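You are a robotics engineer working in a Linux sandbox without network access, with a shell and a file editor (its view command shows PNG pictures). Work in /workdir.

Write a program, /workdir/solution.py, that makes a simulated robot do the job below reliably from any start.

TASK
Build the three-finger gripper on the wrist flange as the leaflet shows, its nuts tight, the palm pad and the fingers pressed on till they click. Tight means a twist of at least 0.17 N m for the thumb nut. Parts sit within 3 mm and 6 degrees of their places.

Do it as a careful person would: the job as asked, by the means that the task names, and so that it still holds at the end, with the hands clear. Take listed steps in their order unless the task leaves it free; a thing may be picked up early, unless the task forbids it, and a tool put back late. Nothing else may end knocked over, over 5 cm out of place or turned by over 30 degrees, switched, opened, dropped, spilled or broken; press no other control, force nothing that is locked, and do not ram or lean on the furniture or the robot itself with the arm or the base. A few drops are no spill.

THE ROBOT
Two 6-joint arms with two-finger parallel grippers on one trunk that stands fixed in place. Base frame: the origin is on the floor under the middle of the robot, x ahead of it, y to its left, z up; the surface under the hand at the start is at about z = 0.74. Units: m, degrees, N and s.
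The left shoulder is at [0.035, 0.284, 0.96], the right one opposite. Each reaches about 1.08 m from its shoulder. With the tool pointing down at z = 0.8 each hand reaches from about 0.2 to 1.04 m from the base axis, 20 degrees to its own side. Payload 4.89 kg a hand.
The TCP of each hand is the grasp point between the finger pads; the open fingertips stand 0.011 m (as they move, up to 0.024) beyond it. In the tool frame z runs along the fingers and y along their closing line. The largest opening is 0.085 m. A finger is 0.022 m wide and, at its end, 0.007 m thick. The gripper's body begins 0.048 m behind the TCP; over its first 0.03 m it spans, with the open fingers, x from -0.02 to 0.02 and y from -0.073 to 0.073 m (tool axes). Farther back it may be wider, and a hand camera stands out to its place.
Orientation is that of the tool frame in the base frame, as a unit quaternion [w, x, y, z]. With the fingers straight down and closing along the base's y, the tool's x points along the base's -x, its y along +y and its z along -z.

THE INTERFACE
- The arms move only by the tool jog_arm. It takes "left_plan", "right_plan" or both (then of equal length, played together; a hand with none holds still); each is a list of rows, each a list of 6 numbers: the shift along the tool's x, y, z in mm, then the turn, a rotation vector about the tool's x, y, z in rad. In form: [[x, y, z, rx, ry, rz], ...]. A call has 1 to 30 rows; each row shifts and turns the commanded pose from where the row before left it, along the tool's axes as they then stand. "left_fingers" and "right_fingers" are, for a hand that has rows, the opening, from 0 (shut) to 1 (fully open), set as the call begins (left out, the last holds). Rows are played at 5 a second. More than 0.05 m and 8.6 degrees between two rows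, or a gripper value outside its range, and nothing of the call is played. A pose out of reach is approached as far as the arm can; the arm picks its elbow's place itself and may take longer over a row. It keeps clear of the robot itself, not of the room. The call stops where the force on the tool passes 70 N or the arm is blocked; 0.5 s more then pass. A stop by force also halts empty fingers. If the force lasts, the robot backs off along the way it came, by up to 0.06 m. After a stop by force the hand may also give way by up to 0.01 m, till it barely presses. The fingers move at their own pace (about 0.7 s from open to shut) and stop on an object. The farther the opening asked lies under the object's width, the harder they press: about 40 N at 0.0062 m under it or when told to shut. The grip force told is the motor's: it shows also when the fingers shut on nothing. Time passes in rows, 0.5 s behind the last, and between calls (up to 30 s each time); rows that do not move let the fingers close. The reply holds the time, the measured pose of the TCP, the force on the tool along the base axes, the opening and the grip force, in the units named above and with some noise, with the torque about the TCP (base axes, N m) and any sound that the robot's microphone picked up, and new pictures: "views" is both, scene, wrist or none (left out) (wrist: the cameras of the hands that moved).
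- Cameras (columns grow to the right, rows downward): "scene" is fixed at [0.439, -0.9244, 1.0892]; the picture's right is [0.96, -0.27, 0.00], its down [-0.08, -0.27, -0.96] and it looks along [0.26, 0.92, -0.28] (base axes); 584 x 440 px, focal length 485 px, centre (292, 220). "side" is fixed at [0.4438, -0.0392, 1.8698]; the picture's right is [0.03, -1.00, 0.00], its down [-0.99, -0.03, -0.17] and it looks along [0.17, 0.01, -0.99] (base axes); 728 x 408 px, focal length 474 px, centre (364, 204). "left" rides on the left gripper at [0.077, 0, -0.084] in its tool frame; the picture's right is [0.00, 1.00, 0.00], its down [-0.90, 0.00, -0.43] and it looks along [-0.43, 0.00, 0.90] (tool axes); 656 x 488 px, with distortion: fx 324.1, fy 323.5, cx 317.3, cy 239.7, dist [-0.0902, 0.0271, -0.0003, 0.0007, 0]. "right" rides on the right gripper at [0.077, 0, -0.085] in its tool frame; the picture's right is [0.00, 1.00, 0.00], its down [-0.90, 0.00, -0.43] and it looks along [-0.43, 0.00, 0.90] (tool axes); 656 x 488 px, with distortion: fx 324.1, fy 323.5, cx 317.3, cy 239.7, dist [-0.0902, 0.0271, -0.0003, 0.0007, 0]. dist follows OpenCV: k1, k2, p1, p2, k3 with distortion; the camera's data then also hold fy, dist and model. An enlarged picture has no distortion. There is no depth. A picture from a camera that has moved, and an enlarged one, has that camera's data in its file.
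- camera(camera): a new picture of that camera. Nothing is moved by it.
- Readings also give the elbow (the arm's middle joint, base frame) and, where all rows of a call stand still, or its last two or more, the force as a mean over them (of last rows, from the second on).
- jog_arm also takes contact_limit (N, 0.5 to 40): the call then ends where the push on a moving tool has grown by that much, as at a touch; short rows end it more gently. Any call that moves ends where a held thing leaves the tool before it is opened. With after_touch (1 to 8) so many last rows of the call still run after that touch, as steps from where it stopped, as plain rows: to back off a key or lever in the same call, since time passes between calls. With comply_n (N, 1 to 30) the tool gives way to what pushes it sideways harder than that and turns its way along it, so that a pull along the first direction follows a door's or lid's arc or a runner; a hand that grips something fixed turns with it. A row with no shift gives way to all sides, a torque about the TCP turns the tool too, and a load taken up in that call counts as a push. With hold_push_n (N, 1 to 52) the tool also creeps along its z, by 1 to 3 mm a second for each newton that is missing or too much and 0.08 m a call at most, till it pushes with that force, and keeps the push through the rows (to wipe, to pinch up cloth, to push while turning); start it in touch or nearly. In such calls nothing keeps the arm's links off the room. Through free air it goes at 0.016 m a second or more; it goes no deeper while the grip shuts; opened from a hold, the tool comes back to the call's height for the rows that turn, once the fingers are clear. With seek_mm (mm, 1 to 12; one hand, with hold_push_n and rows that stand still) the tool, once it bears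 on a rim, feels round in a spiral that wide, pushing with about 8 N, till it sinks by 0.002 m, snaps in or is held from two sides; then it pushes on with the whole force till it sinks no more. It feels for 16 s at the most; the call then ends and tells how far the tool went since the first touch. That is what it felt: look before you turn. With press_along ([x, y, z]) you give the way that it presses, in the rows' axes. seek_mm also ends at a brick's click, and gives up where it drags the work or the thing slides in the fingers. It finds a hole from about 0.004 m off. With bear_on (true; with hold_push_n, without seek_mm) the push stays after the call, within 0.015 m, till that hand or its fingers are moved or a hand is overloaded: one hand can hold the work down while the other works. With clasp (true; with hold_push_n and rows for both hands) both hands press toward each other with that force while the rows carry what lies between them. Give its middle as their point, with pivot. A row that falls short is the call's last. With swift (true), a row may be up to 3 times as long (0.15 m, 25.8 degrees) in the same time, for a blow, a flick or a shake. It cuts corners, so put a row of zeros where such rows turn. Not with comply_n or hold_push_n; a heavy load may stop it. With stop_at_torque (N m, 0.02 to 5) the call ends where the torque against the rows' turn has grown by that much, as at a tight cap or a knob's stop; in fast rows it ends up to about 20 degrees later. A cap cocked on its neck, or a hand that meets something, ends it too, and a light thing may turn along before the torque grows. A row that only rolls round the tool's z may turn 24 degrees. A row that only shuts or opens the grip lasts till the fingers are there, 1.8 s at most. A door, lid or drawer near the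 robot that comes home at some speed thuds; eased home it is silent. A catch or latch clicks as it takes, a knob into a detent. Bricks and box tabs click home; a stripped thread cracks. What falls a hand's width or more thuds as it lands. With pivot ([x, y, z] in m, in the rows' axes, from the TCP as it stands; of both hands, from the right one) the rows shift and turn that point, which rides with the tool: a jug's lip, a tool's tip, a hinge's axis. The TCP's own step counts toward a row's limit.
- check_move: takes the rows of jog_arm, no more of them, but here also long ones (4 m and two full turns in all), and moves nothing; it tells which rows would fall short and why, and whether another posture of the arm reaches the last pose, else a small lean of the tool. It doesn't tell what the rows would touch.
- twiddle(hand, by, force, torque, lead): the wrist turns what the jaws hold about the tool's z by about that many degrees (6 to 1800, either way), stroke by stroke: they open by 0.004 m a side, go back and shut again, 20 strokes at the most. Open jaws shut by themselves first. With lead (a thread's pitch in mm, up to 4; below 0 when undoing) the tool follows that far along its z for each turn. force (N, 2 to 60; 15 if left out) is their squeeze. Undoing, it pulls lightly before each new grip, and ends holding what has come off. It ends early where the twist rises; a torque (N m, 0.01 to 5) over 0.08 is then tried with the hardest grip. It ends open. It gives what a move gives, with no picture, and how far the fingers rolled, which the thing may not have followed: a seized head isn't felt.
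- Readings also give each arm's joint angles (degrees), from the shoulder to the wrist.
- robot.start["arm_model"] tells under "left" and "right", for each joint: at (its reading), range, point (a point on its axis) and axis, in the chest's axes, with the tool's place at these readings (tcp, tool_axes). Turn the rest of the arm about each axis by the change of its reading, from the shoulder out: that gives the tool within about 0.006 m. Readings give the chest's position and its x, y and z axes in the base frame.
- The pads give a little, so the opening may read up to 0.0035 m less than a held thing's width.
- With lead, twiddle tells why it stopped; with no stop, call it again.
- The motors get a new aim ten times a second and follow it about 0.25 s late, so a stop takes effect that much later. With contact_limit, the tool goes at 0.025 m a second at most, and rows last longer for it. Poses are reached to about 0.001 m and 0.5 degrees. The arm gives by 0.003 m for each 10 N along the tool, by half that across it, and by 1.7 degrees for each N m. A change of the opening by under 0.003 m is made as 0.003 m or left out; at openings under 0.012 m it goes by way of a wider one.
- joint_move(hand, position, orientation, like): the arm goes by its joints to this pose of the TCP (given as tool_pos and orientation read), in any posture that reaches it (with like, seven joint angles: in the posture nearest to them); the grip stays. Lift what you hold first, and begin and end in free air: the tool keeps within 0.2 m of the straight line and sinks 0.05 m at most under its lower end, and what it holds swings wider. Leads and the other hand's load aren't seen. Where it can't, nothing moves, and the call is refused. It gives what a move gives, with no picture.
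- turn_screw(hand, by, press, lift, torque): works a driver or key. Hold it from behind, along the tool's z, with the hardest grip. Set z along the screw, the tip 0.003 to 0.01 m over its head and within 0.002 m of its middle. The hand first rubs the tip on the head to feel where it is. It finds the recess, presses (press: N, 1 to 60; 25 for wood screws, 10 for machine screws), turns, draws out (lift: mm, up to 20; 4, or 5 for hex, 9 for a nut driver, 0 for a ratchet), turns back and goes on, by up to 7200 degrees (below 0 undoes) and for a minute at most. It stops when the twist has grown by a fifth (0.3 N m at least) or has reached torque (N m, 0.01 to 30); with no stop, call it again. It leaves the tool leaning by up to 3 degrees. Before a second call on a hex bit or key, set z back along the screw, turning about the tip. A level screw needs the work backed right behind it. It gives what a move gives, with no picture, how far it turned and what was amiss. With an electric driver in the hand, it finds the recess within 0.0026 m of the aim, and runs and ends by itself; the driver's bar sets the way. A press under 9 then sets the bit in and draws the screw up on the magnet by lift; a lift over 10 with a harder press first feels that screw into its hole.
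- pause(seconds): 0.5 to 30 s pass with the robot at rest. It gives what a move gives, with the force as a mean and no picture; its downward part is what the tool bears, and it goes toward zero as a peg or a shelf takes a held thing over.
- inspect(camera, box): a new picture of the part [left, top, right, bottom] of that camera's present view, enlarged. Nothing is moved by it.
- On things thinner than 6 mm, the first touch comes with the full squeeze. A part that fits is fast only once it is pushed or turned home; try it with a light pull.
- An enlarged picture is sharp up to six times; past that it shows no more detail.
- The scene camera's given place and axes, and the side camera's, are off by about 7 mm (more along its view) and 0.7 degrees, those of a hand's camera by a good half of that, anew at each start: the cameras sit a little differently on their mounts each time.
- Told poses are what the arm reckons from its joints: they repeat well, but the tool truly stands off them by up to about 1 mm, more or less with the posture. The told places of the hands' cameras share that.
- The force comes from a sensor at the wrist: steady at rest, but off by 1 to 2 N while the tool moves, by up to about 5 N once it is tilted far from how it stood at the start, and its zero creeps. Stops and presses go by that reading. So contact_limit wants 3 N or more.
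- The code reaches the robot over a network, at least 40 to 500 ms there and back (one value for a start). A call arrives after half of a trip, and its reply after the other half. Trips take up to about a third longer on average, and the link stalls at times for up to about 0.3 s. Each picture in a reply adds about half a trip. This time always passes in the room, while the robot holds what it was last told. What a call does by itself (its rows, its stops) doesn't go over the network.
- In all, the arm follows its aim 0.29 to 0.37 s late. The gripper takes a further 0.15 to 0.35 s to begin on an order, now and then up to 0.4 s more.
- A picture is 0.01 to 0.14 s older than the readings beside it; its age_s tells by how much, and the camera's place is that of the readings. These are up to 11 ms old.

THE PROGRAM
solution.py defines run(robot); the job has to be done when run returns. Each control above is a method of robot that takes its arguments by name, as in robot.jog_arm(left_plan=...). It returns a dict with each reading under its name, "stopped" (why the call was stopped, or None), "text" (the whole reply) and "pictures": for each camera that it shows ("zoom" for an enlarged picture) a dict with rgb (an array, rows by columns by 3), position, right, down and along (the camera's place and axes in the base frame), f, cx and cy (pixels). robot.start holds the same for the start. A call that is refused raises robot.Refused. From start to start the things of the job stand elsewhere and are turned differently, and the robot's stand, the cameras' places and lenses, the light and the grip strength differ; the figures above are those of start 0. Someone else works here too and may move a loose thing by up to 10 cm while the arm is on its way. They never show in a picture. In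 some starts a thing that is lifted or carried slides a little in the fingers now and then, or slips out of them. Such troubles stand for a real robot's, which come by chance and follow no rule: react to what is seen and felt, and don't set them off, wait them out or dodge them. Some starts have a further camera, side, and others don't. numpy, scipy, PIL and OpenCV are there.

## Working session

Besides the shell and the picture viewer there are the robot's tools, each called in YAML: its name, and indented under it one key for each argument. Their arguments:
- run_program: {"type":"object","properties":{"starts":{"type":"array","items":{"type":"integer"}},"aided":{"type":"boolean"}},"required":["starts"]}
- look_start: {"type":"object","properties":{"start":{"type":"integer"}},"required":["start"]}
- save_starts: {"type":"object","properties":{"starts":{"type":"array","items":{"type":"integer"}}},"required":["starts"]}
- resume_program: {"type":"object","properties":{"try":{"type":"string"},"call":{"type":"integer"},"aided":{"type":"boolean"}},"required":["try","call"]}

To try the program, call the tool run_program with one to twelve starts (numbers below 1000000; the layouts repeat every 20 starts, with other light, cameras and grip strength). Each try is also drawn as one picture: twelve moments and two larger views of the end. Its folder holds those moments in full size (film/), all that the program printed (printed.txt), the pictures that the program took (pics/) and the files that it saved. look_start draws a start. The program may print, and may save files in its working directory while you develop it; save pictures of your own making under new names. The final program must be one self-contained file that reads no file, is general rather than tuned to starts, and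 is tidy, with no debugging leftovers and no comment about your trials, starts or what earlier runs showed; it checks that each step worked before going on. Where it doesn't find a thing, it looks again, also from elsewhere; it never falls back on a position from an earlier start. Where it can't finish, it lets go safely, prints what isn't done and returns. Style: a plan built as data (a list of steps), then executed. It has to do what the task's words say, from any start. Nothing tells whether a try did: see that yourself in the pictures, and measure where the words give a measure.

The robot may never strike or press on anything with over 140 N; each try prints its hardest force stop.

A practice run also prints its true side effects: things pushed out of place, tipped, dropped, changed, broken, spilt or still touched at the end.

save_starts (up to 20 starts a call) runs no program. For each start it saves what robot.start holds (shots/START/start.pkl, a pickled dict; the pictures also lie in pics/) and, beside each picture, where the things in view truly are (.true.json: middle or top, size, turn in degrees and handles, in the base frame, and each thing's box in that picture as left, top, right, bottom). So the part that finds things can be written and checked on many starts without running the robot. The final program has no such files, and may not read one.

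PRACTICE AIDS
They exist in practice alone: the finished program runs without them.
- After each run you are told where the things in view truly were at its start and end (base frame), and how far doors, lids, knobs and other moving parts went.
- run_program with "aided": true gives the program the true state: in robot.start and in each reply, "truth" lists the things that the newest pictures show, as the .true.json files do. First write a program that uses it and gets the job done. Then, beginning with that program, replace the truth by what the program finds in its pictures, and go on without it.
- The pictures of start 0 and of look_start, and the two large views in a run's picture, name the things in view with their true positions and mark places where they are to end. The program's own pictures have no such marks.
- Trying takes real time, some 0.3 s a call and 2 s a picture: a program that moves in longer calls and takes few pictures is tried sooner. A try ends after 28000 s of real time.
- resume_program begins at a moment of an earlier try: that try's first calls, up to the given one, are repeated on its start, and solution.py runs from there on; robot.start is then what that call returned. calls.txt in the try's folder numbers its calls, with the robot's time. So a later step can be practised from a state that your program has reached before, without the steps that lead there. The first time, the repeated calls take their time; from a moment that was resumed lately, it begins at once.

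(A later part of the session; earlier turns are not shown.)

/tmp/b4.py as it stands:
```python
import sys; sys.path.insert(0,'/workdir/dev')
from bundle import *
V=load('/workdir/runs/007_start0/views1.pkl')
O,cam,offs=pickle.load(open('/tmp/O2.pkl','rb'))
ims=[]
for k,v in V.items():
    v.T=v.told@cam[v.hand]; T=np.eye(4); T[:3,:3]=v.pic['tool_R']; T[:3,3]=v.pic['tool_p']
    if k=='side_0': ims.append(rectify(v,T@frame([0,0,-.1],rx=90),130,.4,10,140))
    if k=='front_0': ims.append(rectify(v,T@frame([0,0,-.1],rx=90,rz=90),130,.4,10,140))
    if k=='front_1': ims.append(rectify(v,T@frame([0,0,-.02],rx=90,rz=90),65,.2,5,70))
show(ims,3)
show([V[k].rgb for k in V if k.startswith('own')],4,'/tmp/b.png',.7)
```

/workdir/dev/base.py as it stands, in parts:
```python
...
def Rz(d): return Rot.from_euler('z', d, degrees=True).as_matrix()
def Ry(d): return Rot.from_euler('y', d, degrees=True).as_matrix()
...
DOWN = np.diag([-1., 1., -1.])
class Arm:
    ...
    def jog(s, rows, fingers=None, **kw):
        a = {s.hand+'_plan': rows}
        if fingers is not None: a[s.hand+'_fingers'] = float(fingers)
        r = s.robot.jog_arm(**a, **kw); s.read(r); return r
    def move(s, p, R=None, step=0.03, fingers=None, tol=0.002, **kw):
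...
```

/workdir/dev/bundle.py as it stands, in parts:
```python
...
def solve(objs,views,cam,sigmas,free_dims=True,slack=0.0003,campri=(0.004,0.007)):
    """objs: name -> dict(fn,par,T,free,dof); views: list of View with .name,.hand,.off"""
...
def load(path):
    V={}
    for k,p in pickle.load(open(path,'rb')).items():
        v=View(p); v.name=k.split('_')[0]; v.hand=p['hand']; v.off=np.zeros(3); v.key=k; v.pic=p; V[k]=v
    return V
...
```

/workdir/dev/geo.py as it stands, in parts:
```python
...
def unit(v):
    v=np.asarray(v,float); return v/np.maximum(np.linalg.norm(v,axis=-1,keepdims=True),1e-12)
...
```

View /tmp/a.png

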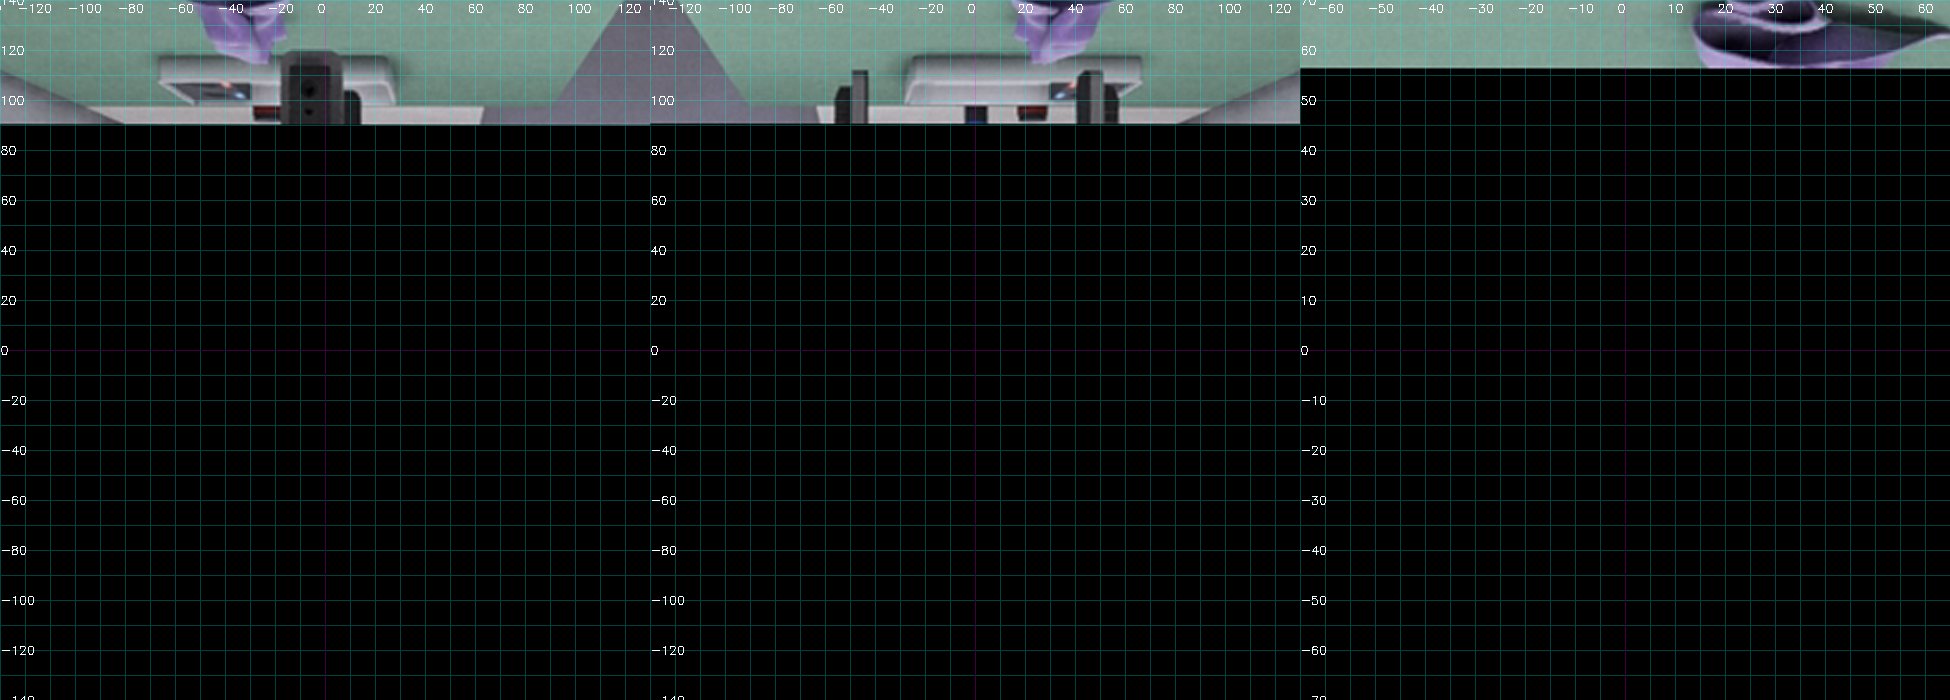

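View /tmp/b.png

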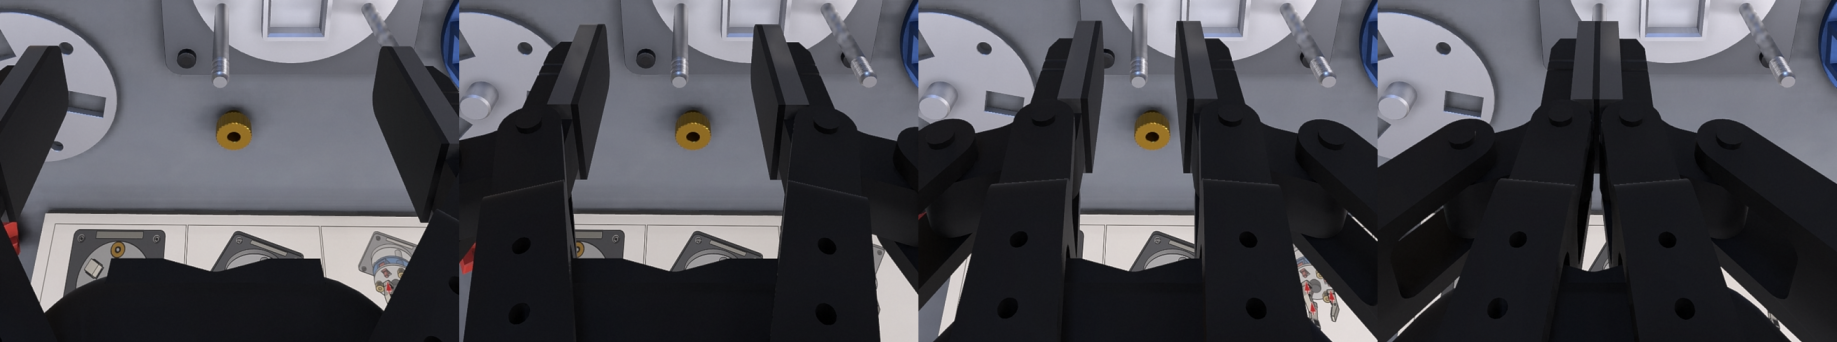

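```bash
cd /workdir; head -22 runs/007_start0/printed.txt; cat dev/base.py > solution.py; cat >> solution.py <<'EOF'
def run(robot):
    R = Arm(robot, 'right'); L = Arm(robot, 'left')
    import pickle
    out={}
    def shot(name, box=[140,0,516,280]):
        r=robot.inspect(camera='left',box=box); p=r['pictures']['zoom']
        p['tool_p']=R.p; p['tool_R']=R.R; p['hand']='left'; p['gap']=R.gap; out[name]=p
    R.move([0.6,-0.15,0.88],Rz(0)@DOWN)
    L.move([0.6,0.16,1.06],Rz(-90)@DOWN@Ry(-52))
    shot('side_0')
    R.move([0.6,-0.15,0.88],Rz(-90)@DOWN)
    shot('front_0')
    R.jog([[0]*6]*5,fingers=.25)
    R.move([0.6,-0.1,0.98],Rz(-90)@DOWN)
    shot('front_1',[220,100,420,250])
    R.move([0.6,-0.1,0.98],Rz(0)@DOWN)
    shot('side_1',[220,100,420,250])
    L.move([0.5,0.4,1.1],DOWN)
    R.move([0.7,-0.05,0.9],Rz(0)@DOWN)
    for ax,st in ((0,.25),(1,.25),(2,.25),(3,.002),(4,.002),(5,.002)):
        log=[]
        for sg in [1]*6+[-1]*8:
            d=[0]*6; d[ax]=st*sg
            R.jog([d]); log.append(R.p[ax]*1000 if ax<3 else Rot.from_matrix(DOWN.T@R.R).as_rotvec()[ax-3]*1000)
        print(ax,np.round(np.array(log)-log[0],1))
    pickle.dump(out,open('views1.pkl','wb'))
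EOF
```

```text
0.4 0.0345
0.2 0.0173
still [ 0.7007 -0.0501  0.9007] [0.003, 0.004, 1.0, 0.001] [ 0.1 -0.3  0.1]
still [ 0.7007 -0.0501  0.9007] [0.003, 0.004, 1.0, 0.001] [-0.2 -0.3  0.2]
still [ 0.7007 -0.0501  0.9007] [0.003, 0.004, 1.0, 0.001] [ 0.  -0.2  0.1]
still [ 0.7007 -0.0501  0.9007] [0.003, 0.004, 1.0, 0.001] [ 0.1 -0.3  0.2]
[0.3, 0, 0, 0, 0, 0] [ 0.7007 -0.0501  0.9007] [0.003, 0.004, 1.0, 0.001] [ 0.  -0.3  0.1] 30.4
[0.3, 0, 0, 0, 0, 0] [ 0.7007 -0.0501  0.9007] [0.003, 0.004, 1.0, 0.001] [-0.1 -0.2  0.2] 31.5
[0, 0.3, 0, 0, 0, 0] [ 0.7007 -0.0501  0.9007] [0.003, 0.004, 1.0, 0.001] [ 0.  -0.2  0.3] 32.6
[0, -0.3, 0, 0, 0, 0] [ 0.7007 -0.0501  0.9007] [0.003, 0.004, 1.0, 0.001] [-0.1 -0.4  0.2] 33.7
[-0.3, 0, 0, 0, 0, 0] [ 0.7007 -0.0501  0.9007] [0.003, 0.004, 1.0, 0.001] [ 0.  -0.1  0.3] 34.8
[0, 0, 0.3, 0, 0, 0] [ 0.7007 -0.0501  0.9007] [0.003, 0.004, 1.0, 0.001] [-0.1 -0.2  0. ] 35.8
[0, 0, 0, 0.004, 0, 0] [ 0.7008 -0.05    0.9001] [0.002, 0.003, 1.0, -0.004] [ 0.2 -0.1  0.3] 36.9
[0, 0, 0, 0, 0.004, 0] [ 0.7008 -0.05    0.9002] [0.002, 0.003, 1.0, -0.004] [ 0.  -0.2  0.2] 38.0
[0, 0, 0, 0, 0, 0.004] [ 0.7008 -0.05    0.9002] [0.002, 0.003, 1.0, -0.004] [ 0.  -0.1  0.1] 39.1
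[10, 0, 0, 0, 0, 0] [ 0.6906 -0.0506  0.9002] [0.002, 0.003, 1.0, -0.004] [0.3 0.  0.3] 40.2
[-10, 0, 0, 0, 0, 0] [ 0.7003 -0.0501  0.9004] [0.002, 0.003, 1.0, -0.004] [-0.1  0.2 -0.2] 41.2
[0, 10, 0, 0, 0, 0] [ 0.701  -0.0401  0.9002] [0.002, 0.003, 1.0, -0.004] [ 0.2 -0.3  0.2] 42.3
[0, -10, 0, 0, 0, 0] [ 0.7006 -0.0504  0.9009] [0.0, 0.003, 1.0, -0.002] [0. 0. 0.] 43.4
[0, 0, 10, 0, 0, 0] [ 0.7002 -0.0502  0.8906] [-0.003, 0.003, 1.0, -0.002] [ 0.4 -0.1  0.2] 44.5
[0, 0, -10, 0, 0, 0] [ 0.7001 -0.0502  0.9003] [-0.002, 0.003, 1.0, -0.002] [-0.2 -0.2 -0.1] 45.6
[ 0.6243 -0.0485  0.9851] [ 0.426  -0.0072 -0.9047] [ 0.0078  1.     -0.0043]
```

run_program:
  starts: [0]

```text
start 0: the program ran to its end; ended at 117 s after 97 calls; force stops 0; side effects: none; picture: runs/008_start0/film.png
truly, at the start (base frame, m): servo motor middle [0.76, 0.278, 0.761], turned -52.0 degrees; spacer sleeve middle [0.648, 0.22, 0.754], turned 179.0 degrees; spacer sleeve middle [0.572, 0.144, 0.754], turned -96.0 degrees; spacer sleeve middle [0.666, 0.262, 0.754], turned 47.0 degrees; guide plate middle [0.773, 0.147, 0.752], turned -172.0 degrees; cam disc middle [0.717, 0.366, 0.749], turned 161.0 degrees; finger slider middle [0.565, -0.4, 0.756], turned 123.0 degrees; finger slider middle [0.965, -0.328, 0.756], turned 94.0 degrees; finger slider middle [0.955, -0.219, 0.756], turned -96.0 degrees; cover plate middle [0.819, -0.183, 0.751], turned -13.0 degrees; thumb nut middle [0.846, -0.044, 0.749], turned -114.0 degrees; thumb nut middle [0.751, -0.381, 0.749], turned 15.0 degrees; thumb nut middle [0.553, -0.161, 0.749], turned -168.0 degrees; palm pad middle [0.84, -0.314, 0.748], turned -80.0 degrees; gripper finger middle [0.6, -0.01, 0.75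], turned 98.0 degrees; gripper finger middle [0.619, -0.104, 0.753], turned -82.0 degrees
truly, at the end (base frame, m): servo motor middle [0.76, 0.278, 0.761], turned -52.0 degrees; spacer sleeve middle [0.648, 0.22, 0.754], turned 179.0 degrees; spacer sleeve middle [0.572, 0.144, 0.754], turned -96.0 degrees; spacer sleeve middle [0.666, 0.262, 0.754], turned 47.0 degrees; guide plate middle [0.773, 0.147, 0.752], turned -172.0 degrees; cam disc middle [0.717, 0.366, 0.749], turned 161.0 degrees; finger slider middle [0.565, -0.4, 0.756], turned 123.0 degrees; finger slider middle [0.965, -0.328, 0.756], turned 94.0 degrees; finger slider middle [0.955, -0.219, 0.756], turned -96.0 degrees; cover plate middle [0.819, -0.183, 0.751], turned -13.0 degrees; thumb nut middle [0.846, -0.044, 0.749], turned -114.0 degrees; thumb nut middle [0.751, -0.381, 0.749], turned 15.0 degrees; thumb nut middle [0.553, -0.161, 0.749], turned -168.0 degrees; palm pad middle [0.84, -0.314, 0.748], turned -80.0 degrees; gripper finger middle [0.6, -0.01, 0.75], turned 98.0 degrees; gripper finger middle [0.619, -0.104, 0.753], turned -82.0 degrees
0 [ 0.   0.   0.   0.  -1.1 -1.  -1.  -1.  -0.1 -0.1 -0.1 -0.1  0.  -0.1]
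1 [0.  0.  1.2 1.1 1.2 1.1 1.2 1.1 1.1 1.2 0.  0.2 0.2 0.2]
2 [ 0.  -0.4 -0.5 -0.5 -0.5 -1.5 -1.5 -0.7 -1.  -0.9 -1.   0.1  0.1  0.1]
3 [0. 0. 0. 8. 8. 8. 8. 8. 8. 8. 0. 0. 0. 0.]
4 [ 0.  0.  0.  8.  8.  8.  6.  6.  8.  8. -2.  0.  0.  0.]
5 [ 0. 10. 10. 10. 10. 10. 10. 10. 10. 10. 10.  0.  0.  0.]
```

```bash
cd /workdir; sed -i 's/007_start0/008_start0/; /own/d' /tmp/b4.py; python3 /tmp/b4.py
```

```text
(no output)
```

View /tmp/a.png

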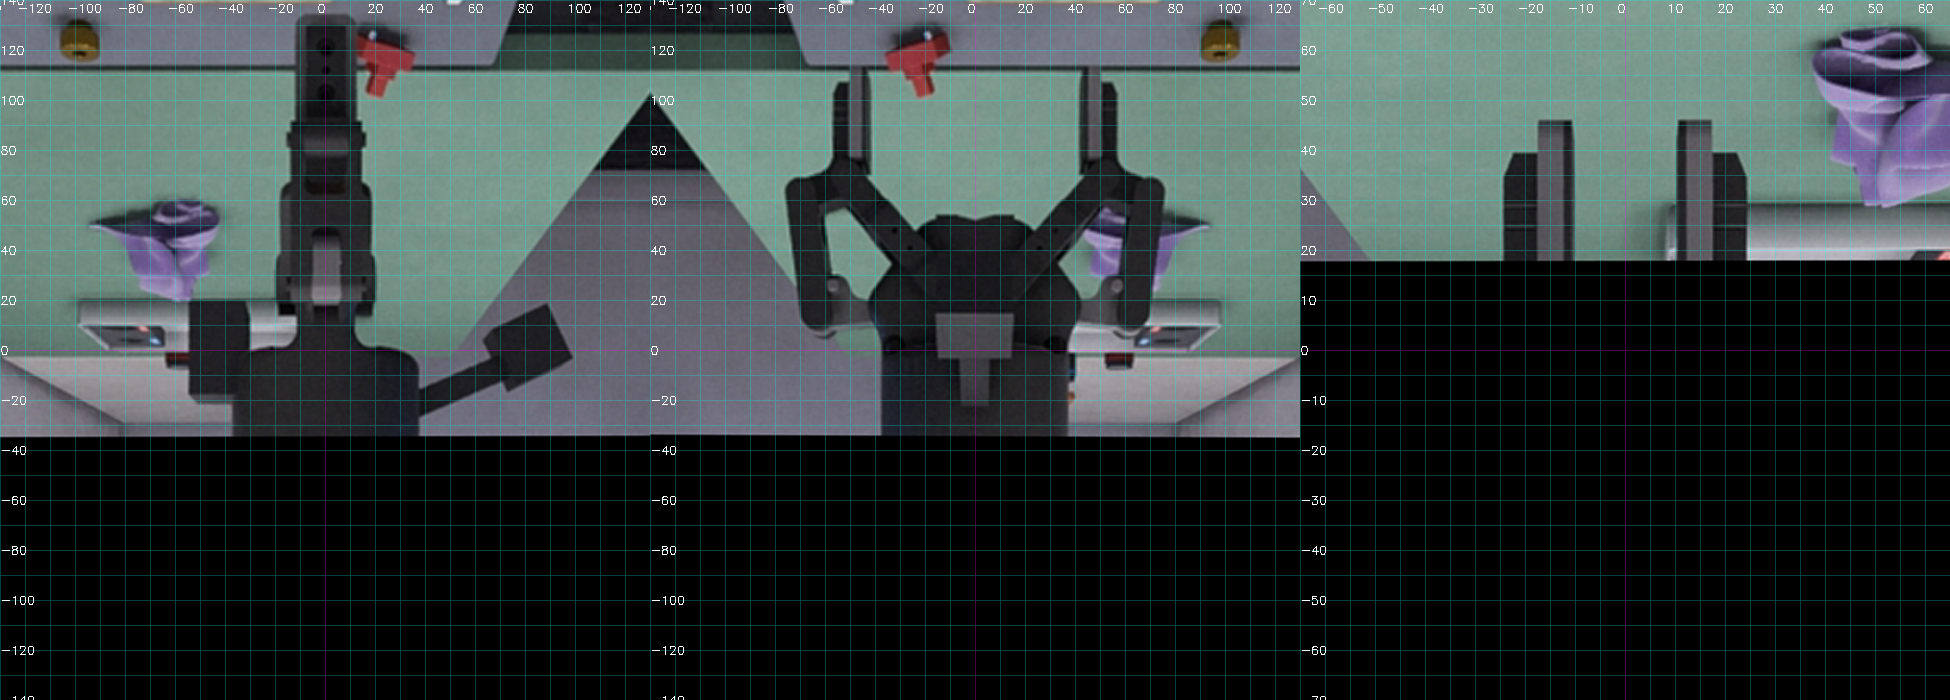

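```bash
cd /workdir; cat > /tmp/b5.py <<'EOF'
import sys,json; sys.path.insert(0,'/workdir/dev')
from bundle import *
V=load('/workdir/runs/006_start0/views0.pkl')
for h in ('left','right'):
    vs=[v for v in V.values() if v.hand==h]
    A=np.concatenate([np.c_[v.pic['tool_R'],np.eye(3)] for v in vs]); b=np.concatenate([v.pic['position']-v.pic['tool_p'] for v in vs])
    x=np.linalg.lstsq(A,b,rcond=None)[0]; print(h,x*1000,(A@x-b).reshape(-1,3).std(0)*1000)
    r=np.array([Rotation.from_matrix(v.pic['tool_R'].T@v.told[:3,:3]).as_euler('xyz',degrees=True) for v in vs]); print(r.mean(0),r.std(0))
for s in range(6):
    d=pickle.load(open(f'shots/{s}/start.pkl','rb'))
    for h in ('left','right'):
        p=d['pictures'][h]; print(s,h,(p['position']-d[h+'_tool_pos'])*1000,p['along']*1000,p['f'],p['cx'],p['cy'],p['rgb'].shape,d['chest position'], np.array(d['arm_model'][h]['point'][0])*1000)
# leaflet corners by triangulation
def ray(f,u,v):
    p=json.load(open(f)); K=np.array([[p['f'],0,p['cx']],[0,p.get('fy',p['f']),p['cy']],[0,0,1]])
    x=cv2.undistortPoints(np.array([[[u,v]]],float),K,np.array(p.get('dist',[0]*5),float))[0,0]
    return np.array(p['position']),unit(x[0]*np.array(p['right'])+x[1]*np.array(p['down'])+p['along'])
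def tri(*rs):
    A=sum(np.eye(3)-np.outer(d,d) for o,d in rs); return np.linalg.solve(A,sum((np.eye(3)-np.outer(d,d))@o for o,d in rs))
a='runs/002_start0/pics/004_right.json'; s='start0/pics/000_scene.json'
print(tri(ray(a,198,160),ray(s,447,266))*1000, tri(ray(a,183,395),ray(s,529,121))*1000)
o,d=ray(a,505,164); print((o+d*(.742-o[2])/d[2])*1000)
EOF
python3 /tmp/b5.py
```

```text
left [ 76.81  -0.11 -84.48   0.03  -0.26   0.43] [0.16 0.19 0.1 ]
[-25.48  -0.04  90.03] [0.05 0.05 0.05]
right [ 76.79  -0.01 -84.72   0.51   0.69  -0.09] [0.19 0.12 0.2 ]
[-25.45  -0.03  90.04] [0.04 0.06 0.04]
0 left [-76.8  -0.5  84.7] [ 429.9   -0.6 -902.9] 324.1 317.3 239.7 (488, 656, 3) [-0.0002, 0.0, 0.9601] [ 60. 420.   0.]
0 right [-76.1   0.8  84.6] [ 429.9   -0.8 -902.9] 324.1 317.3 239.7 (488, 656, 3) [-0.0002, 0.0, 0.9601] [  60. -420.    0.]
1 left [-76.9  -0.2  84.8] [ 431.3   -1.5 -902.2] 324.1 317.3 239.7 (488, 656, 3) [0.0001, -0.0001, 0.9599] [ 60. 420.   0.]
1 right [-77.    0.8  84.8] [ 430.6   -2.5 -902.6] 324.1 317.3 239.7 (488, 656, 3) [0.0001, -0.0001, 0.9599] [  60. -420.    0.]
2 left [-76.5   0.2  84.8] [ 430.7    1.5 -902.5] 324.1 317.3 239.7 (488, 656, 3) [-0.0001, -0.0, 0.9601] [ 60. 420.   0.]
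2 right [-77.4   0.1  84.6] [ 430.9    1.1 -902.3] 324.1 317.3 239.7 (488, 656, 3) [-0.0001, -0.0, 0.9601] [  60. -420.    0.]
3 left [-77.3  -0.1  85. ] [ 433.    -0.6 -901.4] 324.1 317.3 239.7 (488, 656, 3) [-0.0001, 0.0001, 0.9601] [ 60. 420.   0.]
3 right [-75.7   0.1  84.5] [ 431.2    1.  -902.2] 324.1 317.3 239.7 (488, 656, 3) [-0.0001, 0.0001, 0.9601] [  60. -420.    0.]
4 left [-77.2  -0.2  84.6] [ 430.    -0.2 -902.8] 324.1 317.3 239.7 (488, 656, 3) [0.0001, 0.0001, 0.9599] [ 60. 420.   0.]
4 right [-76.2   0.2  84.7] [ 430.4    0.7 -902.6] 324.1 317.3 239.7 (488, 656, 3) [0.0001, 0.0001, 0.9599] [  60. -420.    0.]
5 left [-76.4   0.3  84.9] [ 430.3   -0.6 -902.7] 324.1 317.3 239.7 (488, 656, 3) [0.0, -0.0001, 0.9599] [ 60. 420.   0.]
5 right [-77.6   0.2  84.6] [ 430.7   -0.4 -902.4] 324.1 317.3 239.7 (488, 656, 3) [0.0, -0.0001, 0.9599] [  60. -420.    0.]
[ 939.34 -189.38  749.6 ] [1083.95 -191.43 1008.6 ]
[939.38 227.29 742.  ]
```

```bash
mkdir -p /workdir/src; cd /workdir; cat > src/a_geometry.py <<'EOF'
"""Builds the three-finger gripper on the wrist flange, in the leaflet's order.

Parts are found by fitting edge models to the hand cameras' pictures. Each one is taken with a grip that is checked
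against everything round it (by way of a free spot on the bench where it first has to be turned), measured again in the
jaws just over its place, put in by feel, and checked. Shapes are written in mm; all else is in m, degrees and N.
"""
import itertools
import math
from dataclasses import dataclass, field
from functools import lru_cache

import cv2
import numpy as np
from scipy.spatial.transform import Rotation

MM = 0.001
X, Y, Z = np.eye(3)


class Trouble(Exception):
    """A try at a step went wrong; the step may be tried again."""


class GiveUp(Exception):
    """The job cannot be finished."""


# ------------------------------------------------------------------------------------------------------- geometry

def unit(v):
    v = np.asarray(v, float)
    return v / np.maximum(np.linalg.norm(v, axis=-1, keepdims=True), 1e-12)


def length(v):
    return float(np.linalg.norm(v))


def wrap(angle, period=360):
    return (angle + period / 2) % period - period / 2


def pose(R, p):
    T = np.eye(4)
    T[:3, :3], T[:3, 3] = R, p
    return T


def frame(p=(0, 0, 0), rx=0, ry=0, rz=0):
    return pose(Rotation.from_euler("xyz", [rx, ry, rz], degrees=True).as_matrix(), p)


def twist(v):
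    """The pose for a shift v[:3] and a rotation vector v[3:]."""
    return pose(cv2.Rodrigues(np.array(v[3:], float))[0], v[:3])


def untwist(T):
    return np.r_[T[:3, 3], Rotation.from_matrix(T[:3, :3]).as_rotvec()]


def inv(T):
    return pose(T[:3, :3].T, -T[:3, :3].T @ T[:3, 3])


def carry(T, points):
    return np.asarray(points, float) @ T[:3, :3].T + T[:3, 3]


def shifted(T, by):
    return pose(T[:3, :3], T[:3, 3] + by)


def apart(A, B):
    """Distance and angle between two poses."""
    d = untwist(inv(A) @ B)
    return length(d[:3]), math.degrees(length(d[3:]))


def angle(a, b):
    return math.degrees(math.acos(max(-1.0, min(1.0, float(a @ b)))))


def bearing(v):
    return math.degrees(math.atan2(v[1], v[0]))


def swing(a, b):
    """The shortest turn that takes direction a to direction b, as a rotation vector."""
    axis = np.cross(a, b)
    return math.radians(angle(a, b)) * (unit(axis) if length(axis) > 1e-9 else unit(np.cross(a, a[[1, 2, 0]] + X)))


def turned(T, rotvec, about):
    """T turned about a point, in the base frame."""
    return twist(np.r_[about, rotvec]) @ shifted(T, -np.asarray(about))


DOWN = frame(ry=180)

EOF
cat > src/b_shapes.py <<'EOF'

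# --------------------------------------------------------------------------------------------------------- shapes

@dataclass
class Piece:
    """Edges from a to b with the normals of their two faces; a convex solid also has its bounding planes."""
    a: np.ndarray
    b: np.ndarray
    na: np.ndarray
    nb: np.ndarray
    planes: np.ndarray = None

    def moved(self, T):
        R, planes = T[:3, :3], None
        if self.planes is not None:
            normals = self.planes[:, :3] @ R.T
            planes = np.c_[normals, self.planes[:, 3] + normals @ T[:3, 3]]
        return Piece(carry(T, self.a), carry(T, self.b), self.na @ R.T, self.nb @ R.T, planes)


def circle(r, z, n=32, at=(0, 0)):
    a = np.arange(n) * 2 * np.pi / n
    return np.c_[at[0] + r * np.cos(a), at[1] + r * np.sin(a), np.full(n, float(z))]


def rectangle(sx, sy, z, r=0, at=(0, 0)):
    return np.array([[at[0] + i * (sx / 2 - r) + r * math.cos(a), at[1] + j * (sy / 2 - r) + r * math.sin(a), z]
                     for k, (i, j) in enumerate([(1, 1), (-1, 1), (-1, -1), (1, -1)])
                     for a in (np.radians(90 * k + np.linspace(0, 90, 5)) if r else [0])])


def blunt_triangle(flat, corner):
    h = (2 * flat - corner) / math.sqrt(3)
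    return np.concatenate([carry(frame(rz=a), [[corner, -h, 0], [corner, h, 0]]) for a in (0, 120, 240)])


def inset(outline, by, z):
    """A convex outline drawn in on all sides, at height z."""
    xy = np.array(outline, float)[:, :2]
    n = unit(np.roll(xy, -1, 0) - xy)[:, ::-1] * [-1, 1]
    n *= np.sign(np.sum(n * (xy.mean(0) - xy)))
    m = np.roll(n, 1, 0)
    return np.c_[xy + by * (n + m) / (1 + np.sum(n * m, 1))[:, None], np.full(len(xy), float(z))]


def loft(rings):
    """The convex solid through rings of equally many points."""
    def flat(*arrays):
        return np.concatenate([a.reshape(-1, 3) for a in arrays])
    V = np.array(rings, float)
    W, middle = np.roll(V, -1, 1), flat(V).mean(0)
    sides = unit(np.cross(W[1:] - V[:-1], V[1:] - W[:-1]))
    sides *= np.sign(np.sum(sides * ((V[1:] + W[:-1]) / 2 - middle), -1))[..., None]
    caps = unit(np.cross(V, W).sum(1))[[0, -1]]
    caps *= np.sign(np.sum(caps * (V[[0, -1]].mean(1) - middle), -1))[:, None]
    faces = np.concatenate([np.broadcast_to(caps[0], V[:1].shape), sides, np.broadcast_to(caps[1], V[:1].shape)])
    normals = flat(sides, caps)
    return Piece(flat(V, V[:-1]), flat(W, V[1:]), flat(faces[:-1], sides), flat(faces[1:], np.roll(sides, 1, 1)),
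                 np.c_[normals, np.max(flat(V) @ normals.T, 0)])


def mark(ring, normal=Z):
    """A closed line on a face: a hole's rim, a label's border."""
    normals = np.tile(normal, (len(ring), 1))
    return Piece(ring, np.roll(ring, -1, 0), normals, normals)


def chamfered(z0, z1, low, high):
    return [(low, z0)] * bool(low) + [(0, z0 + low), (0, z1 - high)] + [(high, z1)] * bool(high)


def cylinder(r, z0, z1, low=0, high=0, at=(0, 0)):
    return loft([circle(r - c, z, 96 if r > 30 else 32, at) for c, z in chamfered(z0, z1, low, high)])


def block(sx, sy, z0, z1, r=0, low=0, high=0, at=(0, 0)):
    return loft([rectangle(sx - 2 * c, sy - 2 * c, z, r and r - c, at) for c, z in chamfered(z0, z1, low, high)])


def prism(outline, z0, z1, high=0):
    return loft([inset(outline, c, z) for c, z in chamfered(z0, z1, 0, high)])


def thrice(*pieces):
    return [p.moved(frame(rz=a)) for a in (0, 120, 240) for p in pieces]


class Shape:
    """Points along a thing's edges, for finding it in pictures, and its solids, for what it hides."""

    def __init__(self, pieces, step=1.0):
        a, b, na, nb = (np.concatenate([getattr(p, key) for p in pieces]) for key in ("a", "b", "na", "nb"))
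        drawn = np.concatenate([np.full(len(p.a), p.planes is None) for p in pieces])
        size = np.linalg.norm(b - a, axis=1)
        counts = np.where(size > 0.3, np.maximum(np.round(size / step), 1), 0).astype(int)
        i = np.repeat(np.arange(len(a)), counts)
        along = np.concatenate([(np.arange(n) + 0.5) / n for n in counts if n])
        self.points = (a[i] + along[:, None] * (b - a)[i]) * MM
        self.tangents, self.na, self.nb = unit(b - a)[i], na[i], nb[i]
        self.sharp = (drawn | (np.sum(na * nb, 1) < 0.87))[i]
        self.solids = [(p.planes[:, :3], p.planes[:, 3] * MM, p.a.mean(0) * MM,
                        np.linalg.norm(p.a - p.a.mean(0), axis=1).max() * MM) for p in pieces if p.planes is not None]
        self.corners = a * MM
        self.middle = (self.corners.min(0) + self.corners.max(0)) / 2
        self.radius = np.linalg.norm(self.corners - self.middle, axis=1).max()

    def hides(self, points, eye, grow=-0.05 * MM):
        """Which of the points the solids hide from the eye."""
        hidden, sight = np.zeros(len(points), bool), eye - points
        towards = unit(sight)
        for normals, offsets, centre, radius in self.solids:
            rel = centre - points
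            near = np.sum(rel * rel, 1) - np.sum(rel * towards, 1) ** 2 < (radius + abs(grow)) ** 2
            k = np.flatnonzero(near & ~hidden)
            if len(k):
                rate = sight[k] @ normals.T
                cross = (offsets + grow - points[k] @ normals.T) / np.where(abs(rate) < 1e-12, 1e-12, rate)
                hidden[k] = np.where(rate < 0, cross, 0).max(1) < np.where(rate >= 0, cross, 1).min(1)
        return hidden

    def seen(self, eye, most=None):
        """The indices of the edge points that show from the eye: creases and outlines."""
        sight = eye - self.points
        a, b = np.sum(sight * self.na, 1) > 0, np.sum(sight * self.nb, 1) > 0
        k = np.flatnonzero(np.where(self.sharp, a | b, a != b))
        if most and len(k) > most:
            k = k[np.linspace(0, len(k) - 1, most).astype(int)]
        return k[~self.hides(self.points[k], eye)]

    @lru_cache(maxsize=None)
    def cloud(self, spacing=2.5 * MM):
        """Points that stand for the thing in checks for room."""
        points = [self.points]
        for normals, offsets, centre, radius in self.solids:
            ticks = np.arange(-radius, radius, max(2 * spacing, radius / 16))
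            grid = centre + np.stack(np.meshgrid(ticks, ticks, ticks), -1).reshape(-1, 3)
            for normal, offset in zip(normals[-2:], offsets[-2:]):
                face = grid[abs(grid @ normal - offset) <= ticks[1] - ticks[0]] if len(ticks) > 1 else grid[:0]
                face = face - np.outer(face @ normal - offset, normal)
                points.append(face[(face @ normals.T - offsets).max(1, initial=-1) < 1e-6])
        points = np.concatenate(points)
        return points[np.unique(np.round(points / spacing), axis=0, return_index=True)[1]]


def cam_slot(half, z):
    """The outline of one of the cam disc's spiral slots."""
    a = np.radians(np.linspace(-36.5, 22.3, 12))
    line = (26 + 9.1 * a)[:, None] * np.c_[np.cos(a), np.sin(a)]
    t = unit(np.gradient(line, axis=0))
    n = t[:, ::-1] * [1, -1]
    arc = np.radians(np.arange(30, 180, 30))[:, None]
    ends = [line[k] + s * (half + 0.15) * (np.cos(arc) * n[k] + np.sin(arc) * t[k]) for k, s in ((-1, 1), (0, -1))]
    outline = np.concatenate([line + half * n, ends[0], (line - half * n)[::-1], ends[1]])
    return np.c_[outline, np.full(len(outline), z)]


def finger_pieces():
    side_on = [prism([(-10, 13), (10, 13), (12.9, 46.1), (-1, 44)], -8.55, 8.55),
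               prism([(-1, 44), (12.9, 46.1), (-3, 80), (-9.95, 78)], -8.55, 8.55),
               prism([(-3, 50.7), (-10, 76.9), (-12.75, 76.15), (-5.75, 49.95)], -7.4, 7.4)]
    side_on += [mark(circle(3, s * 8.85, 16, at), s * Z) for s in (1, -1) for at in ((1, 20), (6, 45.1))]
    return [block(20, 21.5, 0, 13, 2)] + [p.moved(frame(rx=90)) for p in side_on]


STUD_CIRCLE = 48
SHAPES = {
    "flange": Shape([block(155.3, 155.3, 0, 7.9, 8), cylinder(60.85, 7.9, 19.7), block(56.6, 38, 19.7, 27.6, 3, at=(12, 0)),
                     mark(rectangle(50.4, 32.4, 27.6, at=(12, 0))), mark(rectangle(11.1, 80.2, 7.9, at=(-70.1, 0)))]
                    + [cylinder(5.9, 7.9, 12.5, at=(i * 64, j * 64)) for i in (1, -1) for j in (1, -1)]
                    + thrice(cylinder(3.85, 19.7, 87.7, 0, 0.95, (-STUD_CIRCLE, 0))), 1.5),
    "servo": Shape([block(46, 28, 0, 28, 2.5, 0.4, 0.4, (12, 0)), cylinder(7, 28, 34, 0, 0.8),
                    prism(blunt_triangle(4.5, 6.25), 34, 43, 1), mark(rectangle(18, 22, 28, at=(22, 0)))]),
    "sleeve": Shape([cylinder(9, 0, 28, 0.45, 0.45), mark(circle(5.3, 28)), mark(circle(4.35, 27.1)),
                     mark(circle(5.3, 0), -Z)]),
    "guide": Shape([cylinder(61, 0, 5), mark(circle(7.9, 5))]
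                   + thrice(cylinder(9.4, 5, 24, at=(-STUD_CIRCLE, 0)), mark(circle(4.5, 24, at=(-STUD_CIRCLE, 0))),
                            block(21, 21, 5, 11.6, at=(47.5, 0)),
                            *[block(21, 5.5, 5, 24.3, 0, 0, 1.4, (47.5, s * 13.25)) for s in (1, -1)]), 1.5),
    "cam": Shape([cylinder(35.1, 0, 5.8), cylinder(10.95, 5.8, 16.95), mark(inset(blunt_triangle(4.75, 6.55), 0, 16.95))]
                 + thrice(mark(cam_slot(4.4, 5.8)), mark(cam_slot(3.4, 4.8)))),
    "slider": Shape([block(38, 20, 0, 12, 2, 0.7, 0.5, (-3, 0)), block(14, 16, 12, 19.7, 0, 0, 0.8),
                     prism([(-4.5, -3.45), (4.5, -5.45), (4.5, 5.45), (-4.5, 3.45)], 19.7, 32.1, 1.2),
                     cylinder(3, -5, 0, 1, 0, (-15, 0))]),
    "cover": Shape([cylinder(61, 0, 5.3), cylinder(10, 5.3, 20.6, 0, 1.2)]
                   + thrice(mark(circle(4.65, 5.3, at=(-STUD_CIRCLE, 0))), mark(rectangle(25.35, 17.9, 5.3, at=(40.65, 0)))),
                   1.5),
    "nut": Shape([cylinder(11.6, 7, 18), cylinder(7.7, 0, 7), mark(circle(4.65, 18)), mark(circle(4.65, 0), -Z)]),
    "pad": Shape([cylinder(15.5, 0, 14.7, 0, 1.5)]),
    "finger": Shape(finger_pieces()),
}

EOF
cat > src/d_arm.py <<'EOF'

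# ----------------------------------------------------------------------------------------------------------- arms

STILL = [0.0] * 6
FULL_GAP = 0.085
CAMERA = frame((0.0768, 0, -0.0846), rx=-25.46, rz=90)


def fingertip(gap):
    """How far the fingertips stand beyond the TCP at this opening."""
    return math.sqrt(0.0575 ** 2 - (gap / 2 - 0.0057) ** 2) - 0.033


def lean_and_turn(T):
    """A tool's orientation as a lean from the vertical (a rotation vector) and a turn about the vertical."""
    lean = swing(-Z, T[:3, 2])
    return lean, bearing(twist(np.r_[0, 0, 0, -lean])[:3, :3] @ T[:3, 1]) - 90


class Arm:
    """One arm: its readings, its kinematics, and its moves."""

    def __init__(self, robot, side):
        self.robot, self.side = robot, side
        self.sign = 1 if side == "left" else -1
        self.mount = np.eye(4)              # the camera's error on its mount, once measured
        self.sounds = ""
        self.read(robot.start)
        self.aim = self.T                   # the commanded pose
        model = robot.start["arm_model"][side]
        chest = pose(np.transpose(robot.start["chest axes"]), robot.start["chest position"])
        at = carry(chest, model["point"] + [model["tcp"]])
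        across = chest[:3, :3] @ model["axis"][1]

        def span(i, j):
            return length(np.cross(at[j] - at[i], across))
        self.base, self.range = at[0], np.array(model["range"])[[0, 1, 3, 4, 5, 6]]
        self.upper, self.fore, self.link = span(1, 3), span(3, 4), span(5, 6) / math.sqrt(2)
        self.offset = (at[5] - at[0]) @ across
        self.hand = length(at[7] - at[6]) + self.link

    def read(self, reply):
        w, x, y, z = reply[self.side + "_orientation"]
        self.T = pose(Rotation.from_quat([x, y, z, w]).as_matrix(), reply[self.side + "_tool_pos"])
        self.gap = reply[self.side + "_finger_gap"]
        self.force = np.array(reply.get(self.side + "_mean force", reply[self.side + "_ft_force"]))
        self.joints = np.array(reply[self.side + "_joint angles"])[[0, 1, 3, 4, 5, 6]]
        self.reply = reply
        return reply

    def posture(self, T, spare=8):
        """The joint angles for a tool pose and balls (x, y, z, radius) round the wrist; None if it is out of reach."""
        z = T[:3, 2]
        wrist = T[:3, 3] - self.hand * z
        out = wrist - self.base
        if math.hypot(out[0], out[1]) < 0.25:
            return None
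        pan = math.atan2(out[1], out[0]) - math.asin(self.offset / math.hypot(out[0], out[1]))
        ahead, across = np.array([math.cos(pan), math.sin(pan), 0]), np.array([-math.sin(pan), math.cos(pan), 0])
        link = unit(np.cross(z, across))
        u, v = (out - self.link * link) @ ahead, (out - self.link * link)[2]
        bend = (u * u + v * v - self.upper ** 2 - self.fore ** 2) / (2 * self.upper * self.fore)
        if abs(bend) >= 1:
            return None
        elbow = math.acos(bend)
        lift = math.atan2(u, v) - math.atan2(self.fore * math.sin(elbow), self.upper + self.fore * bend)
        roll = math.atan2(-T[:3, 0] @ np.cross(link, z), T[:3, 1] @ np.cross(link, z))
        q = np.degrees([-self.sign * pan, lift, elbow, lift + elbow + math.atan2(link[2], link @ ahead),
                        math.acos(self.sign * z @ across), self.sign * roll])
        if (q < self.range[:, 0] + spare).any() or (q > self.range[:, 1] - spare).any() or q[2] < 2 + 2 * spare:
            return None
        joint = wrist - self.link * link
        forearm = joint - self.offset * across
        balls = [(T[:3, 3] - 0.15 * z, 0.045), (wrist, 0.06), (wrist - 0.03 * z, 0.055), (joint, 0.06),
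                 (joint - 0.03 * link, 0.055), (forearm, 0.06), (forearm - 0.3 * self.offset * across, 0.055)]
        return q, np.array([np.r_[p, r] for p, r in balls])

    def way(self, start, goal, step):
        """Poses from start to goal, turning the way round that the last joint allows."""
        (lean0, turn0), (lean1, turn1) = lean_and_turn(start), lean_and_turn(goal)
        turn = wrap(turn1 - turn0)
        ends = [self.posture(T, -3) for T in (start, goal)]
        if all(ends):
            change = ends[1][0] - ends[0][0]
            turn += 360 * round((self.sign * (change[5] - change[0]) - turn) / 360)
        swept = math.hypot(math.degrees(length(lean1 - lean0)), turn) * 1.1
        n = max(1, math.ceil(length(goal[:3, 3] - start[:3, 3]) / step), math.ceil(swept / 8))
        return [twist(np.r_[(1 - s) * start[:3, 3] + s * goal[:3, 3], (1 - s) * lean0 + s * lean1])
                @ frame(rz=turn0 + s * turn) @ DOWN for s in np.arange(1, n + 1) / n]

    def play(self, poses, gap=None, **options):
        """Plays a list of poses; tells whether they ran to their end."""
        if gap is not None:
            options[self.side + "_fingers"] = float(np.clip(gap / FULL_GAP, 0, 1))
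        for i in range(0, len(poses), 30):
            batch = poses[i:i + 30]
            rows = [(untwist(inv(a) @ b) * [1000, 1000, 1000, 1, 1, 1]).tolist() for a, b in zip([self.aim] + batch, batch)]
            reply = self.read(self.robot.jog_arm(**{self.side + "_plan": rows}, **options))
            self.aim = self.T if reply["stopped"] else batch[-1]
            if reply["stopped"]:
                return False
        return True

    def move(self, *goals, gap=None, step=0.04):
        """Goes through free air by way of the goals."""
        for _ in range(3):
            poses = []
            for goal in goals:
                poses += self.way(poses[-1] if poses else self.aim, goal, step)
            if not self.play(poses + [poses[-1]], gap):
                raise Trouble(f"the {self.side} arm was stopped: {self.reply['stopped']}")
            off, turn = apart(self.T, goals[-1])
            if off < 0.002 and turn < 1.2:
                return
            self.aim, goals = self.T, goals[-1:]
        raise Trouble(f"the {self.side} arm does not reach its pose")

EOF
cat > /tmp/t.py <<'EOF'
import pickle,types
exec(''.join(open('/workdir/src/'+f).read() for f in ('a_geometry.py','b_shapes.py','d_arm.py')))
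np.set_printoptions(precision=3,suppress=True,linewidth=160)
r=types.SimpleNamespace(start=pickle.load(open('/workdir/shots/0/start.pkl','rb')))
A={s:Arm(r,s) for s in ('left','right')}
for a in A.values(): print(a.upper,a.fore,a.link,a.offset,a.hand,a.base)
for k,p in list(pickle.load(open('/workdir/runs/006_start0/views0.pkl','rb')).items())[::4]:
    q=A[p['hand']].posture(pose(p['tool_R'],p['tool_p']),0)
    print(k,q[0]-np.array(p['joints'])[[0,1,3,4,5,6]], q[0][5], lean_and_turn(pose(p['tool_R'],p['tool_p']))[1])
import time
for k,s in SHAPES.items():
    t=time.time(); print(k,len(s.points),len(s.cloud()),round(time.time()-t,2))
EOF
python3 /tmp/t.py
```

```text
0.42503228291212614 0.39200500317313014 0.09999205213877906 -0.1339563414330112 0.24199208735004785 [0.06 0.42 0.96]
0.4250119727405415 0.39194900821338385 0.10001469263164005 0.13403288144525755 0.24211469263164015 [ 0.06 -0.42  0.96]
cam_0 [ 0.051  0.072 -0.     0.006 -5.572 -0.01 ] -5.010437022537157 0.11740934316327412
sleeve_0 [ 0.012  0.077 -0.094 -0.075 10.387  0.037] 10.836649522989953 -0.11752976291799655
guide_1 [ 0.045  0.02  -0.115  0.008 -8.433  0.036] 12.43624650077888 0.0
servo_1 [-0.03   0.044  0.041  0.166 52.573  0.089] -60.51076494360438 -51.858680920109634
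flange_1 [ -0.032  -0.027   0.023   0.046 -18.275   0.046] 27.24550950982021 -0.34865478323057175
cover_0 [ 0.013  0.198 -0.319 -0.23   4.96  -0.102] 3.2975523052674984 3.7366260141831447
pad_1 [ 0.028  0.042 -0.    -0.037  2.568 -0.038] -2.237517770447721 0.0
nut_2 [ 0.015  0.011 -0.077 -0.138 71.017 -0.077] -106.77657484240237 80.09008483584759
slider_3 [ -0.021   0.083  -0.044   0.114 -49.774  -0.092] 54.707634882667534 -56.786038842766
finger_0 [ 0.032  0.039 -0.029 -0.031 13.193 -0.039] 13.060717383075716 8.229818196474511
finger_4 [-0.006  0.026  0.012 -0.032  9.479  0.003] -30.096794956633133 53.4386964708855
flange 8180 4638 0.01
servo 1686 506 0.0
sleeve 1280 432 0.0
guide 3752 2683 0.01
cam 1953 873 0.0
slider 1335 324 0.0
cover 1646 1662 0.0
nut 896 322 0.0
pad 768 304 0.0
finger 1192 433 0.0
```

```bash
cd /workdir; sed -i 's/math.acos(self.sign \* z @ across)/math.acos(-self.sign * z @ across)/' src/d_arm.py; cat src/a_geometry.py src/b_shapes.py src/d_arm.py > solution.py; cat >> solution.py <<'EOF'
SIGHT = unit([-0.146, 0, 0.989])
def run(robot):
    import pickle
    A={s:Arm(robot,s) for s in ('left','right')}
    out=[]
    park={s:frame((0.45,0.5*a.sign,1.08))@DOWN for s,a in A.items()}
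    A['left'].move(park['left'])
    for s in ('right','left'):
        a=A[s]
        for x,y in [(.44,.36),(.44,.12),(.66,.12),(.86,.12),(.88,.36),(.66,.36)]:
            t=np.array([x,y*a.sign,0.74])
            for lean in (0,8,16,24,32,40):
                R=frame(rz=bearing(t-a.base))@frame(ry=-lean)@frame(rz=-bearing(t-a.base))@DOWN
                d=R[:3,:3]@SIGHT
                T=pose(R[:3,:3],t-d*0.39/-d[2]-R[:3,:3]@CAMERA[:3,3])
                if a.posture(T): break
            a.move(T)
            p=robot.inspect(camera=s,box=[130,0,506,280])['pictures']['zoom']; p['hand']=s; p['tool']=a.T; out.append(p)
            print(s,x,y,lean,np.round(T[:3,3],2),np.round(apart(a.T,T),4)) if 0 else None
        a.move(park[s])
    pickle.dump(out,open('survey.pkl','wb'))
EOF
```

```text
(no output)
```

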